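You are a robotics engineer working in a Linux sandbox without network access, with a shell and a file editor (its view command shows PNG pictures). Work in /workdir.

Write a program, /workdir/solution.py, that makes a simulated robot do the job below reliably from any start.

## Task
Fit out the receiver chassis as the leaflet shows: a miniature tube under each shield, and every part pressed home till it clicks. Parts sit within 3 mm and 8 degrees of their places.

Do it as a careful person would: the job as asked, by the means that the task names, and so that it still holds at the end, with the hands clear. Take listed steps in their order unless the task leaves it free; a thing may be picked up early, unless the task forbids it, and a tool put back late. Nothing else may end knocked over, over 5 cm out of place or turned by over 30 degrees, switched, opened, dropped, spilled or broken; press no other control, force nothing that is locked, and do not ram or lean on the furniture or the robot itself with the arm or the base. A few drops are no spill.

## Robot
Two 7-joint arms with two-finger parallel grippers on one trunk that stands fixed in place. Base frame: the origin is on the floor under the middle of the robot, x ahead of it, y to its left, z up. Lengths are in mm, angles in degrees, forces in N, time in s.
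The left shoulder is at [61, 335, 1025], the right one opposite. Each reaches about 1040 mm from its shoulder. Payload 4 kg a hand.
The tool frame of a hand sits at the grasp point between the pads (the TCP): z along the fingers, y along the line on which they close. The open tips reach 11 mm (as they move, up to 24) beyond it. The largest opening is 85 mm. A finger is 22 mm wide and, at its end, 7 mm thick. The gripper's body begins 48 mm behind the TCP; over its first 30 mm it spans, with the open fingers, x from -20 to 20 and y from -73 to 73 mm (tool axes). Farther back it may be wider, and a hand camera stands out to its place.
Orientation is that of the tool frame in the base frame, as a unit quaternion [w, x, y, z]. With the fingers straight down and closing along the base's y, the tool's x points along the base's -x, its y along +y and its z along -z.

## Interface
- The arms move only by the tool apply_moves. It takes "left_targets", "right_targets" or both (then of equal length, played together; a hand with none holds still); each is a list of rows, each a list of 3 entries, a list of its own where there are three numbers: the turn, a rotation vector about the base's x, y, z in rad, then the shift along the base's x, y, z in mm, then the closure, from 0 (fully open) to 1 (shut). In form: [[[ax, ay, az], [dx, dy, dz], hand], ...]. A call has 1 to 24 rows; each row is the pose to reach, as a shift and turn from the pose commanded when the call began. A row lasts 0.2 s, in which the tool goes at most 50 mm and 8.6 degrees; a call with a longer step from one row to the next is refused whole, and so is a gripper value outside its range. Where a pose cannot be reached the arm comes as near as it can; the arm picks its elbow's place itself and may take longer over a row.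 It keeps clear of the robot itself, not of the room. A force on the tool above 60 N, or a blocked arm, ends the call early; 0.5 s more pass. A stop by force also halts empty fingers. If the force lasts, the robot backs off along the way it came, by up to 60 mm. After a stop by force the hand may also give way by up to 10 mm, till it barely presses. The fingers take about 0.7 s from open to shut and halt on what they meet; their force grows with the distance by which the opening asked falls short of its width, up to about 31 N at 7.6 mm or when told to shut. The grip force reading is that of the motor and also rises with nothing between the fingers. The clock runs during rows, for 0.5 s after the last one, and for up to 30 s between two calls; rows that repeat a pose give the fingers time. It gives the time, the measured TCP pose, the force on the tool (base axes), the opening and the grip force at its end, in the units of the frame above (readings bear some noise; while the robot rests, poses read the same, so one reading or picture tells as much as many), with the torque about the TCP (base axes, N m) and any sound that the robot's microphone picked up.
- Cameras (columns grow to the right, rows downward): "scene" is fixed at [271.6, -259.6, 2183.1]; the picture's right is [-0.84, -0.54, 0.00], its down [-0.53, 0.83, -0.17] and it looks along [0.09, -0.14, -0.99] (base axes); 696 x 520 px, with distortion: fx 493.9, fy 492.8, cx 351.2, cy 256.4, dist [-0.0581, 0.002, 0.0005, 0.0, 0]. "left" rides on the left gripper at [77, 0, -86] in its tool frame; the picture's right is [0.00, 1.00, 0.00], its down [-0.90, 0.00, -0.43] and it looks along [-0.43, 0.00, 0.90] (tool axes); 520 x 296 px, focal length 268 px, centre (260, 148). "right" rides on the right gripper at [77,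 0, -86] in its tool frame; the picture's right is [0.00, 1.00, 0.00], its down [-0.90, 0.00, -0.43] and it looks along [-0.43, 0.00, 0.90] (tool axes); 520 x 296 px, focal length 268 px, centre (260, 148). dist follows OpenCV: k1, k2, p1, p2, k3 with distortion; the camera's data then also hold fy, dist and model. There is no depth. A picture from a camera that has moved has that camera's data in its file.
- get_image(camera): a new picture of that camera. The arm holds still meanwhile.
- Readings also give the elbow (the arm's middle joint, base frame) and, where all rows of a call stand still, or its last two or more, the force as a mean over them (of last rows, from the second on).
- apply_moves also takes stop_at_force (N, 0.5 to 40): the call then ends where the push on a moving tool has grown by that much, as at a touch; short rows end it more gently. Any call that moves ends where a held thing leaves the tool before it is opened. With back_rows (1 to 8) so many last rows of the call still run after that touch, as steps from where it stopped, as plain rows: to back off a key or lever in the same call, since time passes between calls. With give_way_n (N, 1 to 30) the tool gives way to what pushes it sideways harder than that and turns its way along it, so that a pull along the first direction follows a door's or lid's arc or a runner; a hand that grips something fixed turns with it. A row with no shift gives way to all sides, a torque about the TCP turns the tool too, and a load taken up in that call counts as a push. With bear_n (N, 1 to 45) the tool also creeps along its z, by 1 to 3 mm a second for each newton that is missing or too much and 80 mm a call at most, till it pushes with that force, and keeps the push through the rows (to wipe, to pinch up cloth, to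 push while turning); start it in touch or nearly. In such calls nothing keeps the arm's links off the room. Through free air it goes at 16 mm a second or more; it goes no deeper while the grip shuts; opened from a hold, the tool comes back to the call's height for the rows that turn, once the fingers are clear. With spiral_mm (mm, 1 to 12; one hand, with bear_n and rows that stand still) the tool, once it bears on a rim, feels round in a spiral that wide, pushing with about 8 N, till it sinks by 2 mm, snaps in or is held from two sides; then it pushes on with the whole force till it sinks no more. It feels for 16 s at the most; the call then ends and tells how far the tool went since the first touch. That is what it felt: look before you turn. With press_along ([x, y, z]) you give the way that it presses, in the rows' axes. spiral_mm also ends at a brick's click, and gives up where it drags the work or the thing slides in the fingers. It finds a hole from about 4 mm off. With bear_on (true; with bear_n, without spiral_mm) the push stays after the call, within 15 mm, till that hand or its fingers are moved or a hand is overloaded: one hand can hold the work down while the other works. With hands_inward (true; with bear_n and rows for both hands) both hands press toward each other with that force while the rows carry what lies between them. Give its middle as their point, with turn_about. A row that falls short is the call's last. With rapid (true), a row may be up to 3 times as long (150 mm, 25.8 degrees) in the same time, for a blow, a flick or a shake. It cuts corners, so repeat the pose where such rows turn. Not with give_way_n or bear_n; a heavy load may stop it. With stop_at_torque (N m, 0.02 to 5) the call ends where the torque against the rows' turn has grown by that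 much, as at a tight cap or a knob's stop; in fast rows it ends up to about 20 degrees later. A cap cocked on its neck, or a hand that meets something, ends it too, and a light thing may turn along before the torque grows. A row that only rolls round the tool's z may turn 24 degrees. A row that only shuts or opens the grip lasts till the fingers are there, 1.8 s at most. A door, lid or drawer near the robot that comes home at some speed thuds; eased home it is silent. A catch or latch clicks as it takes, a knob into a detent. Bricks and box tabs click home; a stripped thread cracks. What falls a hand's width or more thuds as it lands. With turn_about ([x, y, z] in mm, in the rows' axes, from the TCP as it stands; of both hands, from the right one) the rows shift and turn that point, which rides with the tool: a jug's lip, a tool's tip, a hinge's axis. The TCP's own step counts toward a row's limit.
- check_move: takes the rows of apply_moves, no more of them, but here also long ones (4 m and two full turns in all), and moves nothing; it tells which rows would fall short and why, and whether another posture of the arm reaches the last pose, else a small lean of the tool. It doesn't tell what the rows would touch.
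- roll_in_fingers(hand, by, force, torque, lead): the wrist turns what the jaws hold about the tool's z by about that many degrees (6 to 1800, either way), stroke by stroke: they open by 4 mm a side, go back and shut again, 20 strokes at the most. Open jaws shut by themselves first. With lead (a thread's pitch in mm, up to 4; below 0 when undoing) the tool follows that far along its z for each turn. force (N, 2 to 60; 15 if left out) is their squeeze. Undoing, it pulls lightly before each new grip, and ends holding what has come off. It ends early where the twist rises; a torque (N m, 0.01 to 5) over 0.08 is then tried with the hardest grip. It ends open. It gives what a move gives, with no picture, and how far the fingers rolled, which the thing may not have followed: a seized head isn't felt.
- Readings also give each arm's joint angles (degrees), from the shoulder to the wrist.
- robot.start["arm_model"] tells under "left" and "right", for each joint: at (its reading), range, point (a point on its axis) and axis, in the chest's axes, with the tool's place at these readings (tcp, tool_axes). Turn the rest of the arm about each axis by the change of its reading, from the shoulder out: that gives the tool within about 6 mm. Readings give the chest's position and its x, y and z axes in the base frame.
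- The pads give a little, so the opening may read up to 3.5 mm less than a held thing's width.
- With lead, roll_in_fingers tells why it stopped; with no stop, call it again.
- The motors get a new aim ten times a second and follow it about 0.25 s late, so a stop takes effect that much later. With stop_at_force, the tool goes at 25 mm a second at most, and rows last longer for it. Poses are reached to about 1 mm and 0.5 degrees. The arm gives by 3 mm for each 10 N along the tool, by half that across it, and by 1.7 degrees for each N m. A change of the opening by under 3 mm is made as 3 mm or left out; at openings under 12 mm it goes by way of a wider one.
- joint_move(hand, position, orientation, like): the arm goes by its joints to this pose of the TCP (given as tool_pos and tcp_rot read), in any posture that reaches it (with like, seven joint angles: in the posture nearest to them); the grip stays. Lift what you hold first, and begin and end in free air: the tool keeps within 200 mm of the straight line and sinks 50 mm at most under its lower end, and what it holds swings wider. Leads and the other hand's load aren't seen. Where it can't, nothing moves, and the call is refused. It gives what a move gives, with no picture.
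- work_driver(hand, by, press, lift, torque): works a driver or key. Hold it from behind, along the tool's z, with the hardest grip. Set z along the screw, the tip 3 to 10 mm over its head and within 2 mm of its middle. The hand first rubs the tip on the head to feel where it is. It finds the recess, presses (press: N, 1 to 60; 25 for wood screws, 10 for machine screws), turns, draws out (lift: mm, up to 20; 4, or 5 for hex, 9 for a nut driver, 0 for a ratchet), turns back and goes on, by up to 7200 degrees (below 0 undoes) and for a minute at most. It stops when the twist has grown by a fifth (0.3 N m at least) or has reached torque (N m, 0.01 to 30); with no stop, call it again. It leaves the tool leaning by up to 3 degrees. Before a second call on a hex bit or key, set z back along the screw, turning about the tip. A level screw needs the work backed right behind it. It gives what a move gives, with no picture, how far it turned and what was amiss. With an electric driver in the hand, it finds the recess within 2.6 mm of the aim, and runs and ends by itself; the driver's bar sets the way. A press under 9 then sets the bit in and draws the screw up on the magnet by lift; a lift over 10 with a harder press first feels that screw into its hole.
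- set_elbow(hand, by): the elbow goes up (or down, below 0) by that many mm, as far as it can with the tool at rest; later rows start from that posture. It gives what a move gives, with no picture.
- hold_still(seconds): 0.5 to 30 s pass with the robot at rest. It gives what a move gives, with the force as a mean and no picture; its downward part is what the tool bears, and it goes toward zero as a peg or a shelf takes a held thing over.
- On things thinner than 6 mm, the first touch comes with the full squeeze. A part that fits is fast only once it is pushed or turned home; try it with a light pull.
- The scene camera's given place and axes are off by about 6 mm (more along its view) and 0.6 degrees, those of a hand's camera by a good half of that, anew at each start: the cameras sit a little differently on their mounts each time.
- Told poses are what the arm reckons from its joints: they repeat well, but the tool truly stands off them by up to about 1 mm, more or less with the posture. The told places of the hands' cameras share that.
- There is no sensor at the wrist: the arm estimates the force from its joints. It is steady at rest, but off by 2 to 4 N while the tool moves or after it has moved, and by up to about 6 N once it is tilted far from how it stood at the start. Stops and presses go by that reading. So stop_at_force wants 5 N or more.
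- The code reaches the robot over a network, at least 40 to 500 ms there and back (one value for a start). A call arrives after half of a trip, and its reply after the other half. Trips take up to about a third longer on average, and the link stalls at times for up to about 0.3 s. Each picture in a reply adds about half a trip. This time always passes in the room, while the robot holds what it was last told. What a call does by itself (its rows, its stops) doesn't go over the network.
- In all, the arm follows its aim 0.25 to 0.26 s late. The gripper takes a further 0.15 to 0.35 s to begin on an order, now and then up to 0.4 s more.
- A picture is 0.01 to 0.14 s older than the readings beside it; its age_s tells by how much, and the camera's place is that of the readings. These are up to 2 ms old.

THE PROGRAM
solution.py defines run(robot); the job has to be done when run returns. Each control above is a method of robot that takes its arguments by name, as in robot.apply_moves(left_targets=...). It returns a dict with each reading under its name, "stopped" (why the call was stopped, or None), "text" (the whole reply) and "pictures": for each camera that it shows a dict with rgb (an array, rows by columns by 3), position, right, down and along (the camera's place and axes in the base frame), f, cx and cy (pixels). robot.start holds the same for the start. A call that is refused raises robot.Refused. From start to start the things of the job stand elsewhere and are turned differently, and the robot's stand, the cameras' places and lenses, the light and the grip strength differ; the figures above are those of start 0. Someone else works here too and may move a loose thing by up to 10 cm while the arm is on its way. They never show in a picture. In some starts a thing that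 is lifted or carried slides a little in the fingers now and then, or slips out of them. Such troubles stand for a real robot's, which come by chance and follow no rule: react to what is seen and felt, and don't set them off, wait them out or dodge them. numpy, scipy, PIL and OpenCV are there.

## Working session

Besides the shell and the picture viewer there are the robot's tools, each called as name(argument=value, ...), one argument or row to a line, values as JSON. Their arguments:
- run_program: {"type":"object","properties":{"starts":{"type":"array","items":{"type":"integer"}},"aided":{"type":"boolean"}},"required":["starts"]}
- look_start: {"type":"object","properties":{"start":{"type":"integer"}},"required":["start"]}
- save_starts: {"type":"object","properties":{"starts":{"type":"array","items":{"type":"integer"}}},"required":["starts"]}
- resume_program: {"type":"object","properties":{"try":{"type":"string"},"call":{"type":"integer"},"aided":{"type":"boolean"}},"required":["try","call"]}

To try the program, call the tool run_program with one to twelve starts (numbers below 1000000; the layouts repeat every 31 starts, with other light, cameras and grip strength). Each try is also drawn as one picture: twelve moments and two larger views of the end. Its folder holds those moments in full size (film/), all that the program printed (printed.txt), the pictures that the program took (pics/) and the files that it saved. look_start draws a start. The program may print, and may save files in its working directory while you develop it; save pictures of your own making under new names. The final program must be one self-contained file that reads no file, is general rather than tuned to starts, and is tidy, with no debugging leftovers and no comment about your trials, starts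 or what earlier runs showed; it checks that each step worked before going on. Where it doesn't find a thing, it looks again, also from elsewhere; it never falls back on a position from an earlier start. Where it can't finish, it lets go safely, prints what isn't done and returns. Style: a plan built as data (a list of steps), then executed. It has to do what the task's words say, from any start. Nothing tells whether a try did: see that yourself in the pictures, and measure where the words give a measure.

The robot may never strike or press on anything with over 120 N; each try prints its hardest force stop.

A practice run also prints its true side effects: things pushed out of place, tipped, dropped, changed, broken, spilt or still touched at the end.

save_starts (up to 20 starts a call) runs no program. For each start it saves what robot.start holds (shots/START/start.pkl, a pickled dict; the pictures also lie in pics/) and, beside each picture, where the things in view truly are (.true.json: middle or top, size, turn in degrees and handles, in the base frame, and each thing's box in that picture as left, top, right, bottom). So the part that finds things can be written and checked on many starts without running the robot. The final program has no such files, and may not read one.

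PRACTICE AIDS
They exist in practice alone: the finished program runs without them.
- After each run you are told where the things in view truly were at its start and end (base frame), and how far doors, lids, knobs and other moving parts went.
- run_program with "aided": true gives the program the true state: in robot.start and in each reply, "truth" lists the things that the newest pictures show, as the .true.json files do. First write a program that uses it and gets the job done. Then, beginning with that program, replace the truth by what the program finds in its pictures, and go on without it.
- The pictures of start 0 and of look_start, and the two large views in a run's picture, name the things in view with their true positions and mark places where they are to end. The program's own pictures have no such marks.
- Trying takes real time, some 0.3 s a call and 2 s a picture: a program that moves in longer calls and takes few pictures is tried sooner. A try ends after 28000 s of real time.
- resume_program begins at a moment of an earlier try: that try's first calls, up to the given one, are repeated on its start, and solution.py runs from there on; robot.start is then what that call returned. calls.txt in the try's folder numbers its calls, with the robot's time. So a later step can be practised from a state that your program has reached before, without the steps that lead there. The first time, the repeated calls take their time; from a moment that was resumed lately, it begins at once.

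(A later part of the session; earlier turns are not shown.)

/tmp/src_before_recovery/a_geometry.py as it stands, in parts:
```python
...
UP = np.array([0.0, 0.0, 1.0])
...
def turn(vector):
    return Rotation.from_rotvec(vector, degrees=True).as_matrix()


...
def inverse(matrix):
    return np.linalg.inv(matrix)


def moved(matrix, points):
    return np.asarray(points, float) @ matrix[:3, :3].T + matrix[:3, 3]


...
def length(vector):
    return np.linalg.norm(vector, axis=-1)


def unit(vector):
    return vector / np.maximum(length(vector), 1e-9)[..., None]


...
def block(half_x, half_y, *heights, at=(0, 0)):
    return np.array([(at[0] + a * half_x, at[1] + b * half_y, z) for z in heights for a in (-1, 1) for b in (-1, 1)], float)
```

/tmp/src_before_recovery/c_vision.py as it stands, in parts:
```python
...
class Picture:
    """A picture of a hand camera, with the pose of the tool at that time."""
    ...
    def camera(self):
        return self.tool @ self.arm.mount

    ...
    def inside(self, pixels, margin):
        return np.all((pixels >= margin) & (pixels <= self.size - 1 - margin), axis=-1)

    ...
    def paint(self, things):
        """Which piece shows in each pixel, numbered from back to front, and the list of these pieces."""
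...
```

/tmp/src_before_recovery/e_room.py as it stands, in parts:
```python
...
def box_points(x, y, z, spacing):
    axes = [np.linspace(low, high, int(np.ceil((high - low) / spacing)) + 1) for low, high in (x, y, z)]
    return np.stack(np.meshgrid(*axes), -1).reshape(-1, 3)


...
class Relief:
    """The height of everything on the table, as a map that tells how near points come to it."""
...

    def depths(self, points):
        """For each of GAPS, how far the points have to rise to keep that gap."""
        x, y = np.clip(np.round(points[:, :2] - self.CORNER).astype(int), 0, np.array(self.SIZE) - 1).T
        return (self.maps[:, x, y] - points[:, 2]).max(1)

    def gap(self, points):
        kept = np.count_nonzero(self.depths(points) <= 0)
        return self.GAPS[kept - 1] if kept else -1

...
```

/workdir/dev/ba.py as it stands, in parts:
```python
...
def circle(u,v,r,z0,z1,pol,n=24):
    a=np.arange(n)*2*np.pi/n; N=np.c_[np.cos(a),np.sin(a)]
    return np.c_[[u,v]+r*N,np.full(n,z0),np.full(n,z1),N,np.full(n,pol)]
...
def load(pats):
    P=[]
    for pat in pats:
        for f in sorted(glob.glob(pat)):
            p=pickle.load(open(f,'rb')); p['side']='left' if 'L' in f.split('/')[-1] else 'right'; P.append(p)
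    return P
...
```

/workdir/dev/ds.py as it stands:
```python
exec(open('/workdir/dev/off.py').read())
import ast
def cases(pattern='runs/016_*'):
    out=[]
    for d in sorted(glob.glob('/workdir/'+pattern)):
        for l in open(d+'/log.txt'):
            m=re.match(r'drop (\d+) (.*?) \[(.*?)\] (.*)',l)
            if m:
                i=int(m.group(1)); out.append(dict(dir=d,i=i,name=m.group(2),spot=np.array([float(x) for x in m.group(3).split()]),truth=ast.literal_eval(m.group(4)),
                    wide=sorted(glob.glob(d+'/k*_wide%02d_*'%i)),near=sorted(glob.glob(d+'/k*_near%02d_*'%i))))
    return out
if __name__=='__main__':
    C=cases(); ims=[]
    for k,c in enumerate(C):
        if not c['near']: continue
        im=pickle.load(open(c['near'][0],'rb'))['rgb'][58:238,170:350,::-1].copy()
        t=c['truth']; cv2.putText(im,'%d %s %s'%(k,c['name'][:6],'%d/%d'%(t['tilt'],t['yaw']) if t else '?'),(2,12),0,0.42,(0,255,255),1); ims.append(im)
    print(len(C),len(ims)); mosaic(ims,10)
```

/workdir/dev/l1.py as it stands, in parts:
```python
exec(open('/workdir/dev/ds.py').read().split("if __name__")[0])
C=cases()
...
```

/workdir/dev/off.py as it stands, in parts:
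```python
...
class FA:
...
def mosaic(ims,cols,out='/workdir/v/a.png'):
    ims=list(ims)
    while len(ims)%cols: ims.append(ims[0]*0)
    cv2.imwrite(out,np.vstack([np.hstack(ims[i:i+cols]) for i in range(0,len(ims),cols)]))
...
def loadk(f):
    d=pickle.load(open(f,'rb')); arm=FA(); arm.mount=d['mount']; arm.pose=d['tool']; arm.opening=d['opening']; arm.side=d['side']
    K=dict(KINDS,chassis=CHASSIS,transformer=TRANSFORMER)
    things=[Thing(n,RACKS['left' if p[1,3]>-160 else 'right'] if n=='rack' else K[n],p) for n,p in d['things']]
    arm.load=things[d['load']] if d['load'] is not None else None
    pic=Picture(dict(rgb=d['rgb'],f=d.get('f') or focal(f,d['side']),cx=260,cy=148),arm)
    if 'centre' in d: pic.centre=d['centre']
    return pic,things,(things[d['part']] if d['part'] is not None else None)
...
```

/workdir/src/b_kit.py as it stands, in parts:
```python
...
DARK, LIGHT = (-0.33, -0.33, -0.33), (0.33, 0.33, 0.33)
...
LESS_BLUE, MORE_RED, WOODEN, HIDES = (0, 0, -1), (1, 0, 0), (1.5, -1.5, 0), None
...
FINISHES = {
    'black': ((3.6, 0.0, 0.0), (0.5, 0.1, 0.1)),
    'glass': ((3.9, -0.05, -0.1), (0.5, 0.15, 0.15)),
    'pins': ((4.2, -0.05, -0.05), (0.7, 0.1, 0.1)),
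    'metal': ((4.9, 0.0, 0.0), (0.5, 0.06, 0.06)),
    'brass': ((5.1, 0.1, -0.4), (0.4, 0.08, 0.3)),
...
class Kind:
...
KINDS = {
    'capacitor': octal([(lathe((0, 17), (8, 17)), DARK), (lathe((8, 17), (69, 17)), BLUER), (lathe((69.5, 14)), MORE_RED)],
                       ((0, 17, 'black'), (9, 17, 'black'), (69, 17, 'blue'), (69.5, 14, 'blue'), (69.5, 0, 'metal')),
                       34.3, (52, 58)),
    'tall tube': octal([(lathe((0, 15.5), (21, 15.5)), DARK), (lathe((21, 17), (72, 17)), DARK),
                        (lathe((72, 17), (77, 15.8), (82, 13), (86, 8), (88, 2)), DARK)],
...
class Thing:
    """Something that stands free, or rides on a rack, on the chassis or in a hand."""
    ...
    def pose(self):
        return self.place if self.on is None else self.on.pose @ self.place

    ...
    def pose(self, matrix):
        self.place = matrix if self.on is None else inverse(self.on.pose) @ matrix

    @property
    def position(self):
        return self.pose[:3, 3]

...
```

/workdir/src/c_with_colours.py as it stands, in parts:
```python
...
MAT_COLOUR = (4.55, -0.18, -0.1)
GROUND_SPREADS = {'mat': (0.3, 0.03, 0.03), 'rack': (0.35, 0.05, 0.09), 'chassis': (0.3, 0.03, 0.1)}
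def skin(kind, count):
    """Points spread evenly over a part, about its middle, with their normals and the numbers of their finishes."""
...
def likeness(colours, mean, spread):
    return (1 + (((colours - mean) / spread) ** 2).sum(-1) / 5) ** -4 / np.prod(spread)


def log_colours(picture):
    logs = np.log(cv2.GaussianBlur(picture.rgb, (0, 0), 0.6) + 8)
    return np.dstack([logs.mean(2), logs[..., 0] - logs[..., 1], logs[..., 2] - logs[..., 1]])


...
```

```bash
cd /workdir && python3 - <<'E'
s=open('src/c_with_colours.py').read()
a=s.index('def log_colours'); 
s=s[:a]+'''def read_grounds(picture, things):
    """The logarithmic colours of a picture, freed of their cast, and where mat, rack and plate should show bare."""
    logs = np.log(cv2.GaussianBlur(picture.rgb, (0, 0), 0.6) + 8)
    colours = np.dstack([logs.mean(2), logs[..., 0] - logs[..., 1], logs[..., 2] - logs[..., 1]])
    numbers, shown = picture.paint(things)
    names = np.array(['mat'] + [thing.name if thing and mix in (WOODEN, LIGHT) else '' for thing, _, _, mix in shown])[numbers]
    grounds = {name: cv2.erode(np.uint8(names == name), np.ones((3, 3), np.uint8), borderValue=0) > 0 for name in GROUND_SPREADS}
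    green = colours[grounds['mat'] & (colours[..., 1] < -0.08)]
    if len(green) > 500:
        colours -= (np.median(green, axis=0) - MAT_COLOUR) * (0.5, 1, 1)
    return colours, grounds


class Mat:
    """Where the mat was free of other things when the work began."""
    CORNER, SIZE, GRAIN = np.array([400, -750]), np.array([200, 400]), 3

    def __init__(self, pictures, things, height):
        self.height = height
        cells = np.dstack([np.indices(self.SIZE).transpose(1, 2, 0) * self.GRAIN + self.CORNER, np.full(self.SIZE, height)])
        seen, taken = np.zeros((2, *self.SIZE), bool)
        for picture in pictures:
            colours, grounds = read_grounds(picture, things)
            foreign = cv2.erode(np.uint8(grounds['mat'] & (colours[..., 1] > MAT_COLOUR[1] / 2)), np.ones((5, 5), np.uint8))
            pixels = picture.pixels(cells)
            seen |= picture.inside(pixels, 0)
            taken |= picture.inside(pixels, 0) & (picture.colours(pixels, foreign) > 0)
        self.free = cv2.erode(np.uint8(seen & ~taken), np.ones((7, 7), np.uint8), borderValue=0) > 0

    def shows_in(self, picture):
        """The pixels whose lines of sight end on the free mat."""
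        pixels = np.dstack(np.meshgrid(*map(np.arange, picture.size)))
        eye = picture.camera[:3, 3]
        rays = np.dstack([(pixels - picture.centre) / picture.focal, np.ones(pixels.shape[:2])]) @ picture.camera[:3, :3].T
        ends = eye[:2] + rays[..., :2] * (eye[2] - self.height) / np.maximum(-rays[..., 2:], 0.01)
        x, y = np.clip(np.round((ends - self.CORNER) / self.GRAIN).astype(int), 0, self.SIZE - 1).transpose(2, 0, 1)
        return self.free[x, y]


def evidence(picture, things, mat):
    """For each finish and pixel, how much better the finish explains the colour than the bare mat, rack or plate does."""
    colours, grounds = read_grounds(picture, things)
    grounds['mat'] &= mat.shows_in(picture)
    grounds['chassis'] &= picture.rgb.max(2) < 250
    bare, known = 0, False
    for name, mask in grounds.items():
        if mask.sum() > 500:
            near = cv2.dilate(np.uint8(mask), np.ones((11, 11), np.uint8))
            bare = np.maximum(bare, near * likeness(colours, np.median(colours[mask], axis=0), GROUND_SPREADS[name]))
            known |= mask
    picture.logs = colours  #D
    return np.float32([np.tanh(np.log((likeness(colours, *finish) + A0) / (bare + B0)) / C0) * known
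                       for finish in FINISHES.values()])


def agreement(views, ground, kind, middles, rotations, count):
    """For many poses of a part, the mean evidence inside its outline, less what sinks into the ground."""
    points, normals, finishes = skin(kind, count)
    solid = points[:, 2] > -kind.top / 2
    rotations, middles = np.float32(rotations).transpose(0, 2, 1), np.float32(middles)
    points, normals = np.float32(points) @ rotations + middles[:, None], np.float32(normals) @ rotations
    total = weight = 0
    for picture, maps in views:
        sight = np.float32(picture.camera[:3, 3]) - middles
        facing = np.maximum(normals @ unit(sight)[:, :, None], 0)[..., 0]
        x, y = np.clip(np.round(picture.pixels(points)).astype(int), 0, picture.size - 1).transpose(2, 0, 1)
        values = maps[finishes, y, x]
        total += (facing * values).sum(1) / length(sight) ** 2
        weight += (count / 8 + (facing * (values != 0)).sum(1) / 2) / length(sight) ** 2
    sunk = np.clip(ground.heights(points[:, solid]) - points[:, solid, 2], 0, 3)
    return total / weight - sunk.mean(1) * D0


def locate(views, ground, kind, spots, rng=np.random.default_rng(0)):
    """The poses at which a part that rests near one of these spots explains the pictures best, with their scores."""
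    attitudes = [turn((0, 0, yaw)) @ turn((0, tilt, 0))
                 for tilt, step in ((0, 360), (180, 360), (30, 90), (90, 22.5)) for yaw in np.arange(0, 360, step)]
    points, _, finishes = skin(kind, 100)
    spots = np.c_[spots[:, :2], ground.heights(spots)]
    hints = sum(picture.colours(picture.pixels(spots[None] + UP * kind.width / 2),
                                cv2.blur(maps[np.unique(finishes)].max(0), (7, 7)))[0] for picture, maps in views)
    spots = spots[np.argsort(-hints)[:HINTS]]
    seeds = []
    for attitude in attitudes:
        middles = spots - UP * (points @ attitude[2]).min()
        scores = agreement(views, ground, kind, middles, np.tile(attitude, (len(spots), 1, 1)), 100)
        for _ in range(4):
            best = scores.argmax()
            seeds.append((scores[best], middles[best], attitude))
            scores[length(middles - middles[best]) < 25] = -9
    matches = []
    for _, middle, rotation in sorted(seeds, key=lambda seed: -seed[0])[:SEEDS]:
        for reach in np.geomspace(5, 0.5, 20):
            shifts, spins = rng.normal(size=(2, 48, 3)) * reach
            spins *= (3, 3, 8)
            best = np.argsort(-agreement(views, ground, kind, middle + shifts, rotation @ turn(spins), 300))[:8]
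            middle, rotation = middle + shifts[best].mean(0), rotation @ turn(spins[best].mean(0))
        score, = agreement(views, ground, kind, middle[None], rotation[None], 2000)
        matches.append((score, pose(middle, rotation) @ pose(-UP * kind.top / 2)))
    return sorted(matches, key=lambda match: -match[0])
A0, B0, C0, D0, HINTS, SEEDS = 1, 3, 3, 0.3, 1000, 16
'''
open('src/c_with_colours.py','w').write(s)
s=open('src/e_room.py').read()
s=s.replace('''    def depths(self, points):
        """For each of GAPS, how far the points have to rise to keep that gap."""
        x, y = np.clip(np.round(points[:, :2] - self.CORNER).astype(int), 0, np.array(self.SIZE) - 1).T
        return (self.maps[:, x, y] - points[:, 2]).max(1)
''','''    def heights(self, points, level=0):
        cells = np.clip(np.round(points[..., :2] - self.CORNER).astype(int), 0, np.array(self.SIZE) - 1)
        return self.maps[level, cells[..., 0], cells[..., 1]]

    def depths(self, points):
        """For each of GAPS, how far the points have to rise to keep that gap."""
        return (self.heights(points, slice(None)) - points[:, 2]).max(1)
''')
open('src/e_room.py','w').write(s)
E
cat > dev/l2.py <<'E'
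exec(open('/workdir/dev/ds.py').read().split("if __name__")[0])
exec(os.environ.get('SET',''))
C=cases()
def mat_of(d):
    ks=sorted(glob.glob(d+'/k*.pkl')); _,things,_=loadk(ks[0]); mounts={}
    for f in ks:
        p=pickle.load(open(f,'rb')); mounts.setdefault(p['side'],p['mount'])
        if len(mounts)==2: break
    pics=[]
    for f in sorted(glob.glob(d+'/pics/0*.json'))[3:14]:
        j=json.load(open(f)); arm=FA(); cam=pose(j['position'],Rotation.from_matrix(np.c_[j['right'],j['down'],j['along']]).as_matrix())
        arm.pose=cam@inverse(arm.mount); arm.opening=85; arm.mount=mounts['left' if 'left' in f else 'right']
        pics.append(Picture(dict(j,rgb=cv2.imread(f[:-4]+'png')[:,:,::-1]),arm))
    return Mat(pics,things,740)
def ground_of(things):
    return Relief([Thing(t.name,Kind([(block(*(t.kind.shape[0][0].max(0)[:2]-3),0),None)]),t.pose) for t in things if t.name in('rack','chassis')],740)
def cen(kind,P): return moved(P,(0,0,(kind.top-kind.plug)/2))
def tilt(P): return np.degrees(np.arccos(np.clip(P[2,2],-1,1)))
def draw(pic,kind,P,S=1.5,R=90):
    im=cv2.resize(np.uint8(pic.rgb[:,:,::-1]),None,fx=S,fy=S,interpolation=cv2.INTER_CUBIC)
    px=lambda p:np.int32(np.round((pic.pixels(moved(P,p))+.5)*S-.5))
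    for pts,_ in kind.shape: cv2.polylines(im,[cv2.convexHull(px(pts))],True,(0,255,255),1)
    cv2.circle(im,tuple(px([[0,0,kind.top]])[0].tolist()),3,(0,0,255),-1)
    c=px([[0,0,kind.top/2]])[0]; return cv2.getRectSubPix(im,(2*R,2*R),(float(c[0]),float(c[1])))
KNOB={5:(586,-36),12:(602,-165),17:(585,-22),23:(602,-75),34:(602,-75),40:(600,-385),47:(598,-345),51:(599,-206),58:(602,-165),70:None}
try: POSES=pickle.load(open('/workdir/dev/poses0.pk','rb'))
except Exception: POSES={}
def setup(k):
    c=C[k]; kind=KINDS[c['name']]; L=[loadk(f) for f in c['wide']+c['near']]
    things=L[0][1]
    if POSES:   # earlier drops at their fitted poses in place of the rough ghosts
        d=pickle.load(open(c['wide'][0],'rb'))
        things=[t for t in things if not (t.name in KINDS and abs(t.position[2]-743)<.01)]
        things+=[Thing(C[j]['name'],KINDS[C[j]['name']],POSES[j][0]) for j in range(k) if C[j]['dir']==c['dir'] and j in POSES and POSES[j][0] is not None]
    else: things=[t for t in things if not (t.name in KINDS and abs(t.position[2]-743)<.01)]
    mat=mat_of(c['dir']); V=[(l[0],evidence(l[0],things,mat)) for l in L]
    return c,kind,things,V,ground_of(things)
def seeded(k):
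    c,kind,things,V,G=setup(k); tr=c['truth']; m=tr['centre'] if tr else KNOB[k]
    if m is None: return '%d none'%k,np.zeros((180,180,3),np.uint8),None,0
    r=8 if tr else 25
    s2,P2=locate(V,G,kind,box_points((m[0]-r,m[0]+r),(m[1]-r,m[1]+r),(0,0),3))[0]
    txt='%2d %-9s n%d %.2f %s tilt %.0f/%s'%(k,c['name'][:9],len(c['near']),s2,np.round(cen(kind,P2)-tr['centre'],1) if tr else cen(kind,P2).round(),tilt(P2),tr and tr['tilt'])
    im=draw(V[len(c['wide']) if c['near'] else 0][0],kind,P2); cv2.putText(im,'%d'%k,(2,12),0,0.42,(0,255,255),1)
    return txt,im,P2,s2
def one(k):
    c,kind,things,V,G=setup(k); nw=len(c['wide']); t0=time.time()
    M=locate(V[:nw],G,kind,box_points((490,870),(-680,300),(0,0),6))
    t1=time.time(); tr=c['truth']; D=[]
    for s,P in M:
        if all(length(cen(kind,P)-cen(kind,Q))>25 for _,Q in D): D.append((s,P))
    ref=tr['centre'] if tr else cen(kind,POSES[k][0]) if POSES[k][0] is not None else np.zeros(3)
    rank=[i for i,(s,P) in enumerate(D) if length(cen(kind,P)-ref)<15]
    P=D[rank[0] if rank else 0][1]; m=cen(kind,P)
    s2,P2=locate(V,G,kind,box_points((m[0]-30,m[0]+30),(m[1]-30,m[1]+30),(0,0),4))[0]
    txt='%2d %-6s %s %s|n%d %.2f %s %.0f/%s'%(k,c['name'][:6],' '.join('%.2f'%s for s,_ in D[:2]),rank[:1],len(V)-nw,s2,np.round(cen(kind,P2)-ref).astype(int),tilt(P2),tr and tr['tilt'])
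    im=draw(V[nw if c['near'] else 0][0],kind,P2); cv2.putText(im,'%d'%k,(2,12),0,0.42,(0,255,255),1)
    return txt,im,P2,s2
if __name__=='__main__':
    from multiprocessing import Pool
    cv2.setNumThreads(1)
    ks=list(map(int,sys.argv[2:])) or range(len(C))
    R=Pool(2).map(globals()[sys.argv[1]],ks,1)
    for i,r in enumerate(R): print('%-62s'%r[0],end='\n' if i%2 else '')
    mosaic([r[1] for r in R],10); pickle.dump({k:r[2:] for k,r in zip(ks,R)},open('/workdir/dev/poses.pk','wb'))
E
export OMP_NUM_THREADS=1 OPENBLAS_NUM_THREADS=1; time python3 dev/l2.py seeded
```

```text
 0 tall tube n3 0.43 [-1.3 -2.6 -1.3] tilt 89/90               1 red tube  n2 0.57 [-0.3 -0.3  0. ] tilt 94/94              
 2 miniature n4 0.26 [0.2 0.3 0.9] tilt 173/0                  3 shield    n4 0.07 [ 0.8  1.9 -0.2] tilt 4/0                
 4 red can   n4 0.10 [-3.5  8.6  2.6] tilt 24/0                5 knob      n4 0.31 [585. -36. 801.] tilt 94/None            
 6 capacitor n4 0.33 [-1.4 -0.6 -3.9] tilt 90/91               7 black tub n0 0.53 [ 0.3 -1.   0.3] tilt 78/94              
 8 miniature n4 0.27 [-0.4 -0.1 -1.4] tilt 179/0               9 shield    n3 0.00 [ 0.9 -0.7 -0.1] tilt 3/0                
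10 shield    n4 0.58 [0.1 1.8 1.4] tilt 92/90                 11 green can n1 0.07 [-0.2  1.3  1.5] tilt 3/0                
12 knob      n4 0.00 [ 602. -166.  800.] tilt 3/None          13 tall tube n1 0.40 [3.5 1.  0.3] tilt 84/90                 
14 red tube  n4 0.38 [ 1.2 -0.7  0.2] tilt 93/94              15 shield    n3 0.54 [  4.  -19.7 -14.7] tilt 80/105          
16 red can   n3 0.15 [ 1.6 -0.2 -0.8] tilt 84/90              17 knob      n4 -0.02 [584. -28. 797.] tilt 2/None            
18 tall tube n3 0.34 [-1.6 -0.8 -1.6] tilt 89/90              19 red tube  n3 0.17 [ 0.3  1.5 -2.3] tilt 16/18              
20 miniature n4 0.00 [25.5  9.4 16.9] tilt 11/90              21 shield    n3 0.44 [ 0.7 -1.3 -2.8] tilt 26/29              
22 red can   n1 0.62 [-0.8 -0.3  1.3] tilt 85/90              23 knob      n4 -0.02 [602. -75. 800.] tilt 11/None           
24 short tub n4 0.10 [-0.9  0.7 -2.2] tilt 94/97              25 miniature n3 0.30 [-2.1 -2.   3. ] tilt 104/90             
26 miniature n4 0.11 [ 0.1 -4.3 -2.1] tilt 168/0              27 shield    n4 0.19 [ 1.8 -2.4  0.1] tilt 6/0                
28 yellow ca n1 -0.02 [ 13.  -10.8  -1. ] tilt 88/180         29 short tub n1 0.31 [-1.  -0.8 -0.6] tilt 94/93              
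30 miniature n4 0.46 [-0.4 -3.1  0.2] tilt 90/90              31 miniature n1 0.02 [-1.2  0.1 -1.4] tilt 176/0              
32 shield    n4 0.39 [ 1.9 -0.2  0.8] tilt 88/90              33 yellow ca n4 0.43 [ 0.2 -0.2  0.7] tilt 88/90              
34 knob      n1 0.00 [602. -78. 803.] tilt 11/None            35 capacitor n3 0.13 [ 0.   2.2 -1. ] tilt 27/29              
36 miniature n3 0.13 [-10.2   5.4  13.2] tilt 39/90           37 shield    n4 0.28 [ 0.3  0.1 -0.3] tilt 4/0                
38 shield    n4 0.10 [ 0.7 -0.8 -0.7] tilt 2/0                39 green can n4 0.04 [-0.1 -6.3 -1.5] tilt 12/0               
40 knob      n1 0.26 [ 599. -381.  753.] tilt 96/None         41 capacitor n3 0.29 [ 0.1  0.1 -0.1] tilt 1/0                
42 black tub n1 0.38 [0.6 1.2 0.7] tilt 174/180               43 miniature n3 0.16 [-9.6  2.8  2.9] tilt 78/89              
44 shield    n4 0.13 [ 0.4 -4.5 -7.6] tilt 5/23               45 shield    n4 0.00 [ 1.5  1.6 -1.1] tilt 3/0                
46 green can n1 0.57 [-1.2  0.8  2.2] tilt 88/90              47 knob      n1 0.20 [ 596. -342.  752.] tilt 4/None          
48 miniature n4 0.30 [-0.3  1.6 -4.8] tilt 7/0                49 miniature n4 0.37 [-2.3  3.   4.5] tilt 110/90             
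50 yellow ca n3 0.26 [ 1.5 -0.5  0.3] tilt 89/90              51 knob      n4 0.18 [ 600. -207.  804.] tilt 91/None         
52 capacitor n1 0.42 [-0.6 -0.1 -0.2] tilt 90/90              53 black tub n1 0.57 [-0.1 -1.3 -0.8] tilt 92/94              
54 miniature n4 0.17 [11.2  0.2 -3.7] tilt 146/0              55 shield    n4 0.08 [ 0.5 -1.  -0.9] tilt 1/0                
56 shield    n1 -0.00 [-2.4 13.1  6.7] tilt 29/0              57 green can n4 0.16 [1.2 0.  0.9] tilt 90/90                 
58 knob      n4 0.00 [ 601. -166.  800.] tilt 2/None          59 capacitor n4 0.35 [-0.2  2.1 -1.7] tilt 87/87              
60 black tub n3 0.56 [-0.2 -0.8 -0.9] tilt 93/94              61 miniature n3 0.42 [ 0.1 -0.6  0.5] tilt 91/90              
62 shield    n4 0.65 [-1.3 -1.2  1.3] tilt 89/90              63 shield    n4 0.11 [-2.2 -0.5  0.2] tilt 3/0                
64 green can n1 0.12 [-0.3 -1.7 -1.5] tilt 3/0                65 tall tube n2 0.34 [ 0.3  1.1 -1.5] tilt 88/90              
66 red tube  n1 0.50 [-1.  -0.2  1.3] tilt 87/94              67 miniature n4 0.09 [ 0.2 -3.4 -1.9] tilt 170/0              
68 shield    n3 0.46 [ 1.1 -2.3 -4.6] tilt 19/30              69 red can   n4 0.09 [14.7 -5.5  7.6] tilt 41/0               
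70 none                                                       
real	1m9.065s
user	2m12.867s
sys	0m2.008s
```

View /workdir/v/a.png

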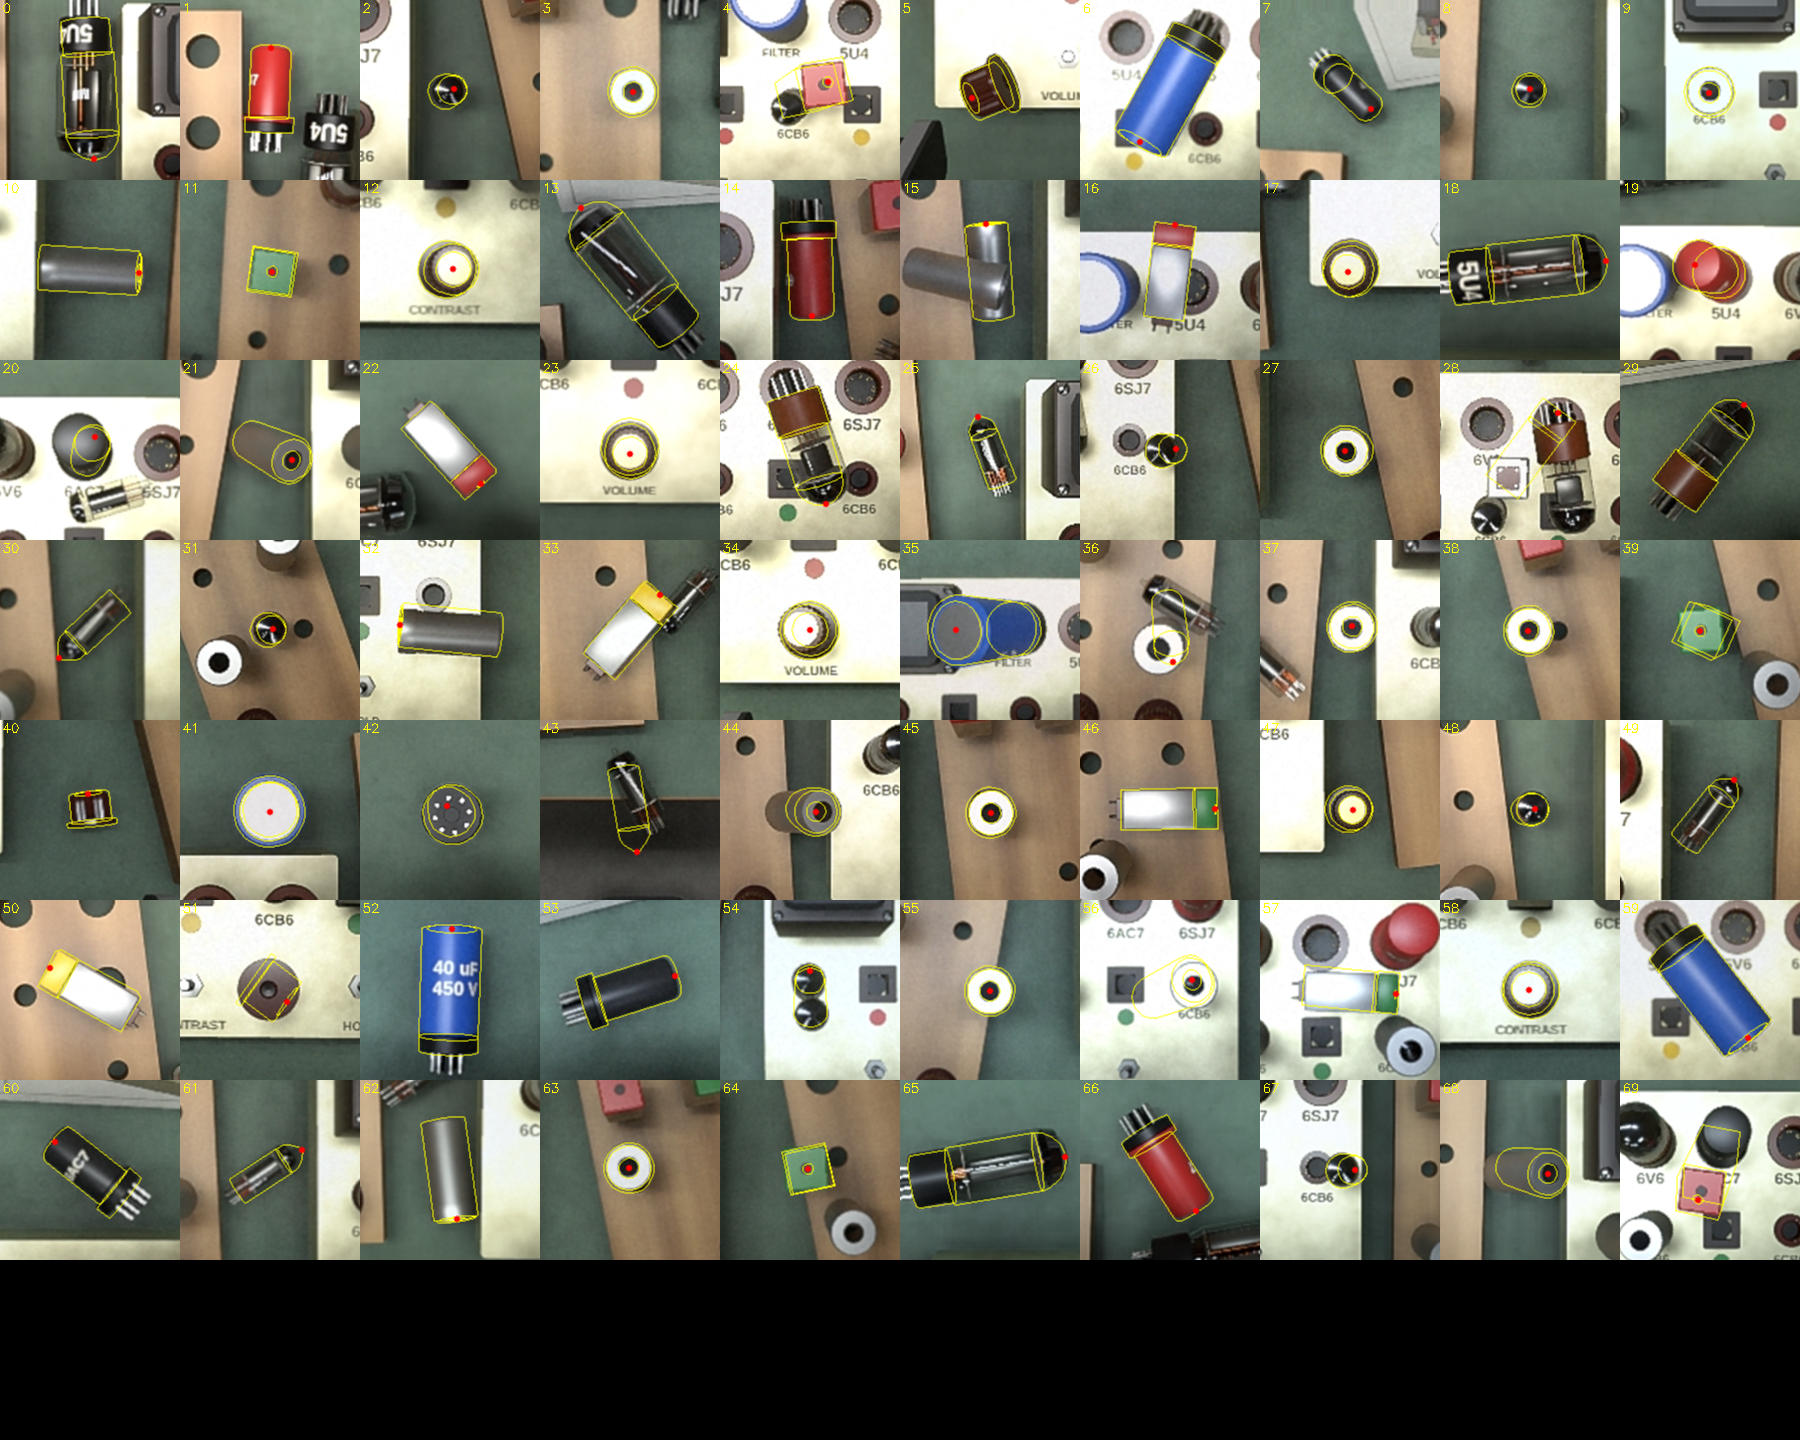

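```bash
cd /workdir && cat > dev/l3.py <<'E'
exec(open('/workdir/dev/ds.py').read().split("if __name__")[0])
C=cases(); ims=[]
for k in map(int,sys.argv[1:]):
    c=C[k]
    for j in range(4):
        if j<len(c['near']):
            im=pickle.load(open(c['near'][j],'rb'))['rgb'][98:198,210:310,::-1]; im=cv2.resize(np.ascontiguousarray(im),None,fx=2.2,fy=2.2,interpolation=cv2.INTER_CUBIC)
            cv2.putText(im,'%d'%k,(2,12),0,0.42,(0,255,255),1)
        else: im=np.zeros((220,220,3),np.uint8)
        ims.append(im)
mosaic(ims,8)
E
python3 dev/l3.py 20 36 2 26 30 10 32 62 45 3
```

```text
(no output)
```

View /workdir/v/a.png

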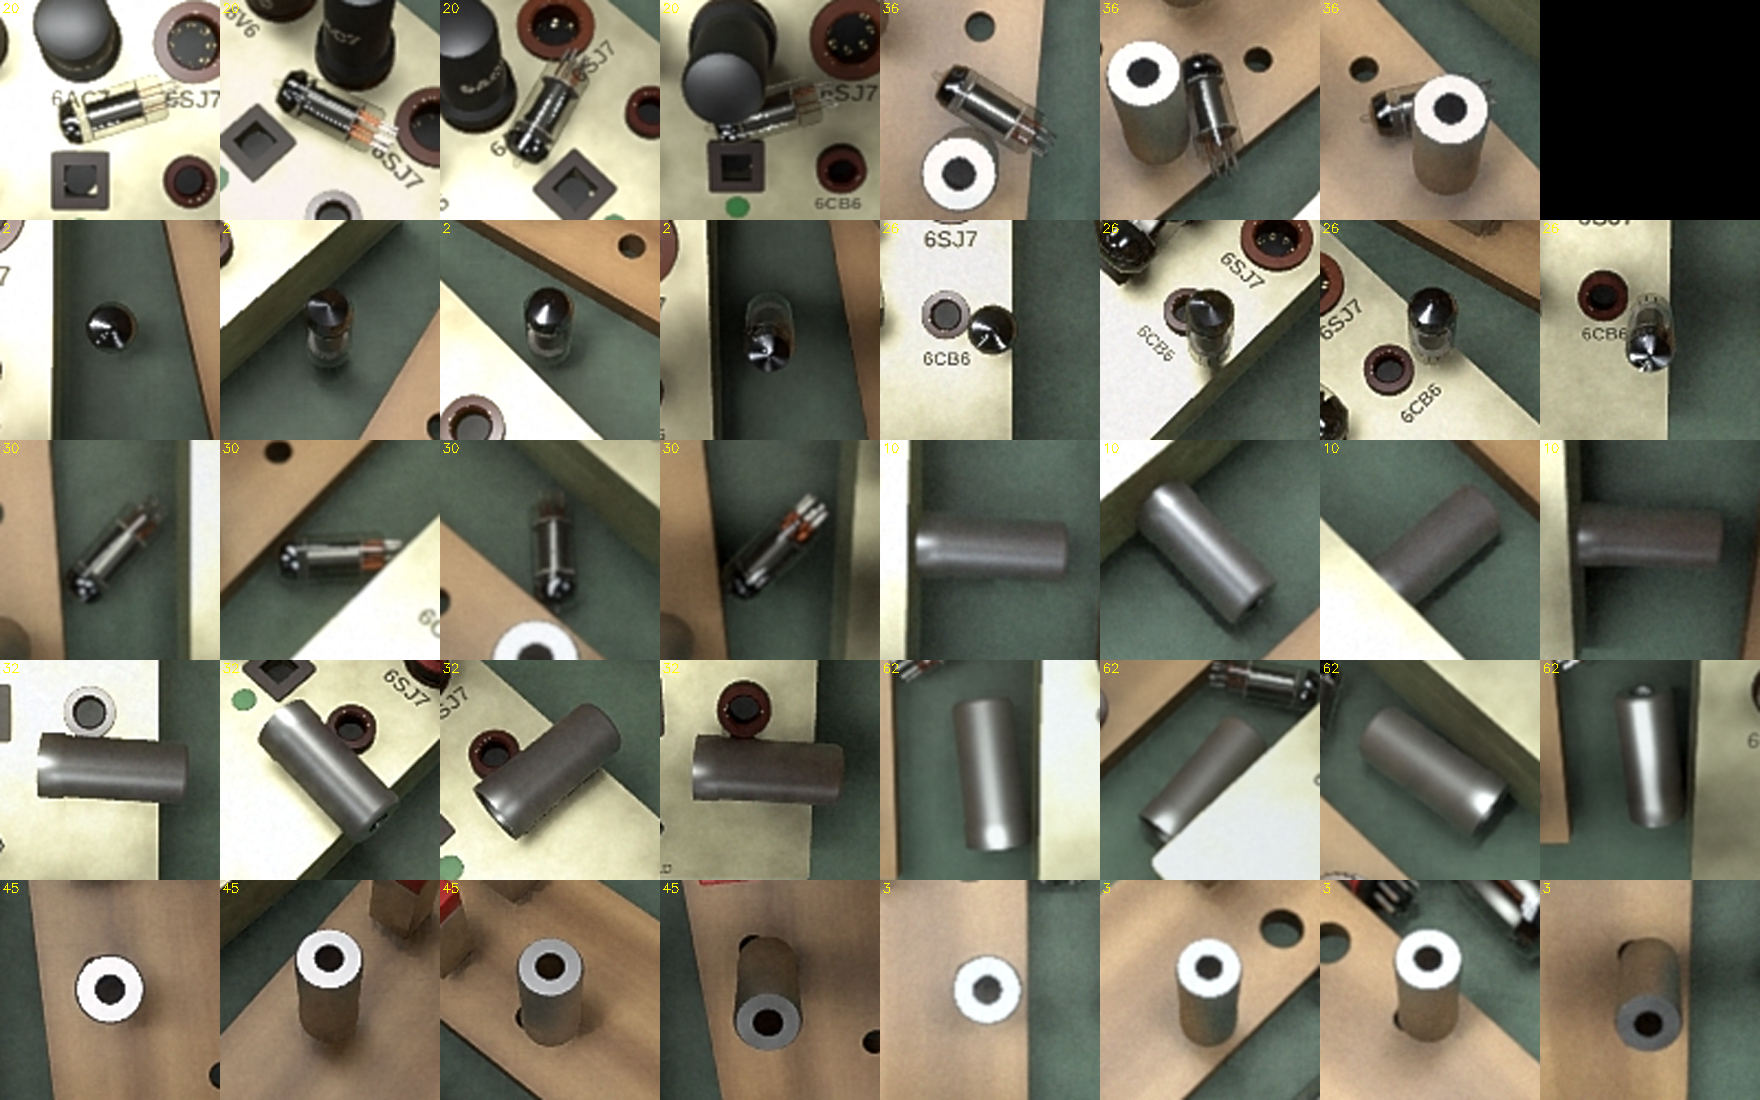

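```bash
cd /workdir && cat > dev/l4.py <<'E'
exec(open('/workdir/dev/l2.py').read().split("if __name__=='__main__':\n    from")[0])
F=pickle.load(open('/workdir/dev/poses.pk','rb')); out={}; ims=[]
def az_of(pic,c,dx,dy):
    d=pic.camera[:3,0]*dx+pic.camera[:3,1]*dy; return np.degrees(np.arctan2(d[1],d[0]))
FIX={15:(-1,-.25),20:(-1,.3),32:(1,.05),36:(-1,-.6),43:(-.4,-1),62:(-.1,-1),44:(1,0)}
for k,c in enumerate(C):
    kind=KINDS[c['name']]; tr=c['truth']; P=F[k][0]
    if P is None: out[k]=(None,); continue
    pic=loadk((c['near'] or c['wide'])[0])[0]
    if tr is None:
        if k in (12,23,34,58,17,47): P=pose(P[:3,3])
        if k==51: P=pose((600,-206.5,807.7),turn((180,0,0)))
    else:
        if tr['tilt'] in (0,180): R=turn((0,0,tr['yaw']))@turn((tr['tilt'],0,0))
        else:
            az=az_of(pic,c,*FIX[k]) if k in FIX else np.degrees(np.arctan2(P[1,2],P[0,2]))
            R=turn((0,0,az))@turn((0,tr['tilt'],0))
        P=pose(tr['centre'],R)@pose((0,0,-(kind.top-kind.plug)/2))
    out[k]=(P,); im=draw(pic,kind,P,1.2,60); cv2.putText(im,'%d'%k,(2,12),0,0.42,(0,255,255),1); ims.append(im)
pickle.dump(out,open('/workdir/dev/poses0.pk','wb')); mosaic(ims,14)
E
python3 dev/l4.py
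cat > dev/l5.py <<'E'
exec(open('/workdir/dev/l2.py').read().split("if __name__=='__main__':\n    from")[0])
rows=[]
for k,c in enumerate(C):
    if POSES[k][0] is None or k==15: continue
    c,kind,things,V,G=setup(k); P=POSES[k][0]@pose(UP*kind.top/2)
    pts,nrm,fin=skin(kind,1500); W=moved(P,pts); N=nrm@P[:3,:3].T
    for pic,maps in V:
        f=N@unit(pic.camera[:3,3]-P[:3,3]); px=pic.pixels(W); x,y=np.clip(np.round(px).astype(int),0,pic.size-1).T
        num,shown=pic.paint(things); occl=np.array([False]+[s[0] is None or s[0].name not in('rack','chassis') for s in shown])[num[y,x]]
        ok=(f>0.35)&pic.inside(px,3)&~occl&(np.random.rand(len(f))<f)
        for i in np.where(ok)[0]: rows.append((k,list(KINDS).index(c['name']),fin[i],pts[i,2]+kind.top/2,length(pts[i,:2]),nrm[i,2],tilt(P),*pic.logs[y[i],x[i]],maps[fin[i],y[i],x[i]]))
np.save('/workdir/dev/samples.npy',np.array(rows))
E
time python3 dev/l5.py; cat > dev/l6.py <<'E'
exec(open('/workdir/dev/off.py').read())
S=np.load('/workdir/dev/samples.npy')
def st(s):
    q=np.percentile(s[:,7:10],[16,50,84],axis=0); return 'n%5d m %s s %s e %.2f'%(len(s),q[1],(q[2]-q[0])/2,s[:,10].mean())
for ki,name in enumerate(KINDS):
    for fi,f in enumerate(FINISHES):
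        for lab,sel in (('side/up',(abs(S[:,5])<.7)&(S[:,6]<45)),('side/ly',(abs(S[:,5])<.7)&(S[:,6]>45)),('end',abs(S[:,5])>.7)):
            s=S[(S[:,1]==ki)&(S[:,2]==fi)&sel]
            if len(s)>100: print('%-10s %-6s %-7s'%(name[:10],f,lab),st(s))
for name,zs in (('shield',range(0,56,7)),('miniature tube',range(-7,47,7))):
    for z in zs:
        s=S[(S[:,1]==list(KINDS).index(name))&(S[:,6]>45)&(S[:,3]>z)&(S[:,3]<z+7)&(abs(S[:,5])<.9)]; print(name[:6],z,st(s))
E
python3 dev/l6.py
```

```text
capacitor  black  side/up n  138 m [ 3.47 -0.05 -0.05] s [0.44 0.12 0.19] e 0.09
capacitor  black  side/ly n  755 m [ 3.66 -0.02  0.01] s [0.49 0.07 0.15] e 0.22
capacitor  black  end     n  111 m [ 3.57  0.01 -0.09] s [0.62 0.06 0.11] e 0.13
capacitor  pins   side/ly n  603 m [ 4.44 -0.   -0.03] s [0.71 0.03 0.06] e 0.14
capacitor  metal  end     n  751 m [ 5.22 -0.01  0.03] s [0.35 0.01 0.03] e 0.60
capacitor  blue   side/up n  727 m [ 4.2  -0.4   0.57] s [0.24 0.17 0.12] e 0.21
capacitor  blue   side/ly n 4880 m [ 4.52 -0.43  0.61] s [0.32 0.19 0.14] e 0.35
capacitor  blue   end     n  361 m [ 4.68 -0.26  0.45] s [0.23 0.15 0.16] e 0.21
tall tube  black  side/ly n 2138 m [ 3.73 -0.02 -0.03] s [0.73 0.04 0.07] e 0.46
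tall tube  black  end     n  139 m [ 3.98 -0.17 -0.1 ] s [0.31 0.09 0.04] e -0.24
tall tube  glass  side/ly n 3811 m [ 4.13 -0.02 -0.08] s [0.44 0.08 0.06] e 0.30
tall tube  pins   side/ly n  555 m [ 4.6  -0.03 -0.02] s [0.56 0.04 0.04] e 0.52
short tube black  side/ly n  314 m [ 3.5   0.04 -0.16] s [0.61 0.11 0.11] e 0.20
short tube glass  side/ly n 1687 m [ 4.14  0.02 -0.1 ] s [0.49 0.06 0.07] e 0.20
short tube pins   side/ly n  454 m [ 4.25  0.02 -0.06] s [0.76 0.1  0.07] e 0.19
short tube pins   end     n  105 m [ 3.71 -0.   -0.12] s [0.5  0.11 0.05] e 0.02
short tube brown  side/ly n 1268 m [ 4.03  0.54 -0.38] s [0.33 0.16 0.21] e 0.19
short tube brown  end     n  144 m [ 3.64  0.39 -0.28] s [0.5  0.28 0.18] e 0.15
black tube black  side/ly n 3468 m [ 3.92 -0.04  0.01] s [0.46 0.04 0.05] e 0.58
black tube black  end     n  491 m [ 4.01 -0.06 -0.02] s [0.49 0.07 0.07] e 0.35
black tube pins   side/ly n  654 m [ 4.57 -0.03 -0.03] s [0.52 0.04 0.05] e 0.50
black tube pins   end     n  271 m [ 4.25 -0.03  0.02] s [0.47 0.03 0.05] e 0.62
red tube   black  side/ly n  545 m [ 3.67  0.06 -0.02] s [0.65 0.35 0.09] e 0.23
red tube   pins   side/ly n  717 m [ 4.21 -0.01 -0.04] s [0.68 0.04 0.05] e 0.46
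red tube   red    side/up n  623 m [ 3.99  0.89 -0.13] s [0.33 0.3  0.08] e 0.06
red tube   red    side/ly n 3502 m [ 4.29  1.01 -0.05] s [0.4  0.33 0.07] e 0.45
red tube   red    end     n  439 m [ 4.44  0.82 -0.01] s [0.31 0.3  0.06] e 0.33
miniature  black  side/up n  934 m [ 3.86 -0.01 -0.09] s [0.36 0.07 0.09] e 0.42
miniature  black  side/ly n 1710 m [ 3.82 -0.01 -0.1 ] s [0.65 0.11 0.12] e 0.15
miniature  black  end     n 4077 m [ 4.02 -0.02 -0.05] s [0.7  0.1  0.12] e 0.16
miniature  glass  side/up n 1847 m [ 4.15  0.   -0.13] s [0.41 0.06 0.05] e 0.20
miniature  glass  side/ly n10483 m [ 4.15 -0.   -0.1 ] s [0.56 0.08 0.08] e 0.21
miniature  glass  end     n  128 m [ 4.35  0.06 -0.12] s [0.47 0.1  0.08] e -0.15
miniature  pins   side/ly n 1360 m [ 4.42 -0.   -0.07] s [0.51 0.05 0.06] e 0.21
shield     black  end     n 1243 m [ 3.72 -0.01  0.01] s [0.75 0.07 0.1 ] e 0.39
shield     metal  side/up n 4336 m [ 4.28  0.07 -0.12] s [0.17 0.1  0.08] e 0.02
shield     metal  side/ly n 6497 m [ 4.44 -0.   -0.02] s [0.39 0.03 0.06] e 0.56
shield     metal  end     n 7071 m [ 4.97 -0.01  0.01] s [0.49 0.03 0.05] e 0.45
red can    pins   side/ly n  186 m [ 4.71  0.02 -0.07] s [0.31 0.11 0.06] e -0.05
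red can    metal  side/up n  396 m [ 4.24  0.01 -0.13] s [0.16 0.01 0.03] e -0.21
red can    metal  side/ly n 1978 m [ 5.24 -0.02  0.03] s [0.34 0.02 0.02] e 0.43
red can    red    side/up n  122 m [ 3.69  0.72 -0.1 ] s [0.27 0.45 0.05] e 0.08
red can    red    side/ly n  686 m [4.64 0.64 0.02] s [0.28 0.26 0.05] e 0.37
red can    red    end     n 1304 m [4.75 0.6  0.01] s [0.54 0.31 0.05] e 0.32
yellow can pins   side/ly n  246 m [ 4.58  0.14 -0.08] s [0.38 0.09 0.09] e -0.30
yellow can metal  side/ly n 2680 m [ 5.22 -0.02  0.04] s [0.43 0.03 0.08] e 0.46
yellow can metal  end     n  296 m [ 5.39 -0.01  0.02] s [0.34 0.01 0.03] e 0.03
yellow can yellow side/ly n  695 m [ 5.02  0.09 -0.69] s [0.23 0.06 0.3 ] e 0.29
green can  pins   side/ly n  241 m [ 4.85  0.04 -0.06] s [0.59 0.09 0.07] e -0.25
green can  metal  side/up n  431 m [ 4.14 -0.1  -0.12] s [0.17 0.15 0.07] e -0.42
green can  metal  side/ly n 2386 m [ 5.22 -0.01  0.01] s [0.45 0.03 0.04] e 0.38
green can  green  side/up n  120 m [ 3.95 -0.49 -0.44] s [0.36 0.29 0.26] e -0.01
green can  green  side/ly n  646 m [ 4.54 -0.45 -0.37] s [0.28 0.2  0.16] e 0.42
green can  green  end     n 1655 m [ 4.69 -0.39 -0.3 ] s [0.3  0.17 0.15] e 0.41
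knob       brass  end     n 1478 m [ 5.43  0.01 -0.17] s [0.35 0.07 0.19] e 0.08
knob       brown  side/up n  623 m [ 3.52  0.26 -0.21] s [0.79 0.22 0.09] e 0.09
knob       brown  side/ly n 2502 m [ 3.84  0.36 -0.16] s [0.48 0.27 0.14] e 0.37
knob       brown  end     n 6248 m [ 4.25  0.17 -0.13] s [0.69 0.21 0.12] e 0.06
shield 0 n  728 m [ 4.64 -0.01 -0.02] s [0.56 0.02 0.07] e 0.38
shield 7 n  795 m [ 4.47 -0.   -0.01] s [0.4  0.03 0.06] e 0.54
shield 14 n  828 m [ 4.44  0.   -0.02] s [0.39 0.03 0.06] e 0.57
shield 21 n  801 m [ 4.45  0.   -0.02] s [0.38 0.04 0.06] e 0.59
shield 28 n  841 m [ 4.44  0.   -0.02] s [0.38 0.03 0.06] e 0.60
shield 35 n  828 m [ 4.42  0.01 -0.02] s [0.36 0.03 0.06] e 0.61
shield 42 n  849 m [ 4.42  0.   -0.03] s [0.34 0.04 0.06] e 0.62
shield 49 n  827 m [ 4.4  -0.01 -0.04] s [0.27 0.05 0.05] e 0.52
miniat -7 n 1360 m [ 4.42 -0.   -0.07] s [0.51 0.05 0.06] e 0.21
miniat 0 n 2084 m [ 4.18  0.09 -0.15] s [0.5  0.14 0.08] e 0.08
miniat 7 n 2083 m [ 4.23  0.01 -0.1 ] s [0.54 0.07 0.07] e 0.24
miniat 14 n 2069 m [ 4.1  -0.02 -0.09] s [0.61 0.05 0.08] e 0.24
miniat 21 n 2090 m [ 4.13 -0.02 -0.09] s [0.6  0.05 0.07] e 0.23
miniat 28 n 2157 m [ 4.12 -0.01 -0.07] s [0.54 0.06 0.07] e 0.27
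miniat 35 n 1829 m [ 3.83 -0.01 -0.1 ] s [0.65 0.12 0.12] e 0.13
miniat 42 n  575 m [ 4.42 -0.11 -0.1 ] s [0.47 0.14 0.04] e -0.51
real	0m58.306s
user	0m57.162s
sys	0m0.609s
```

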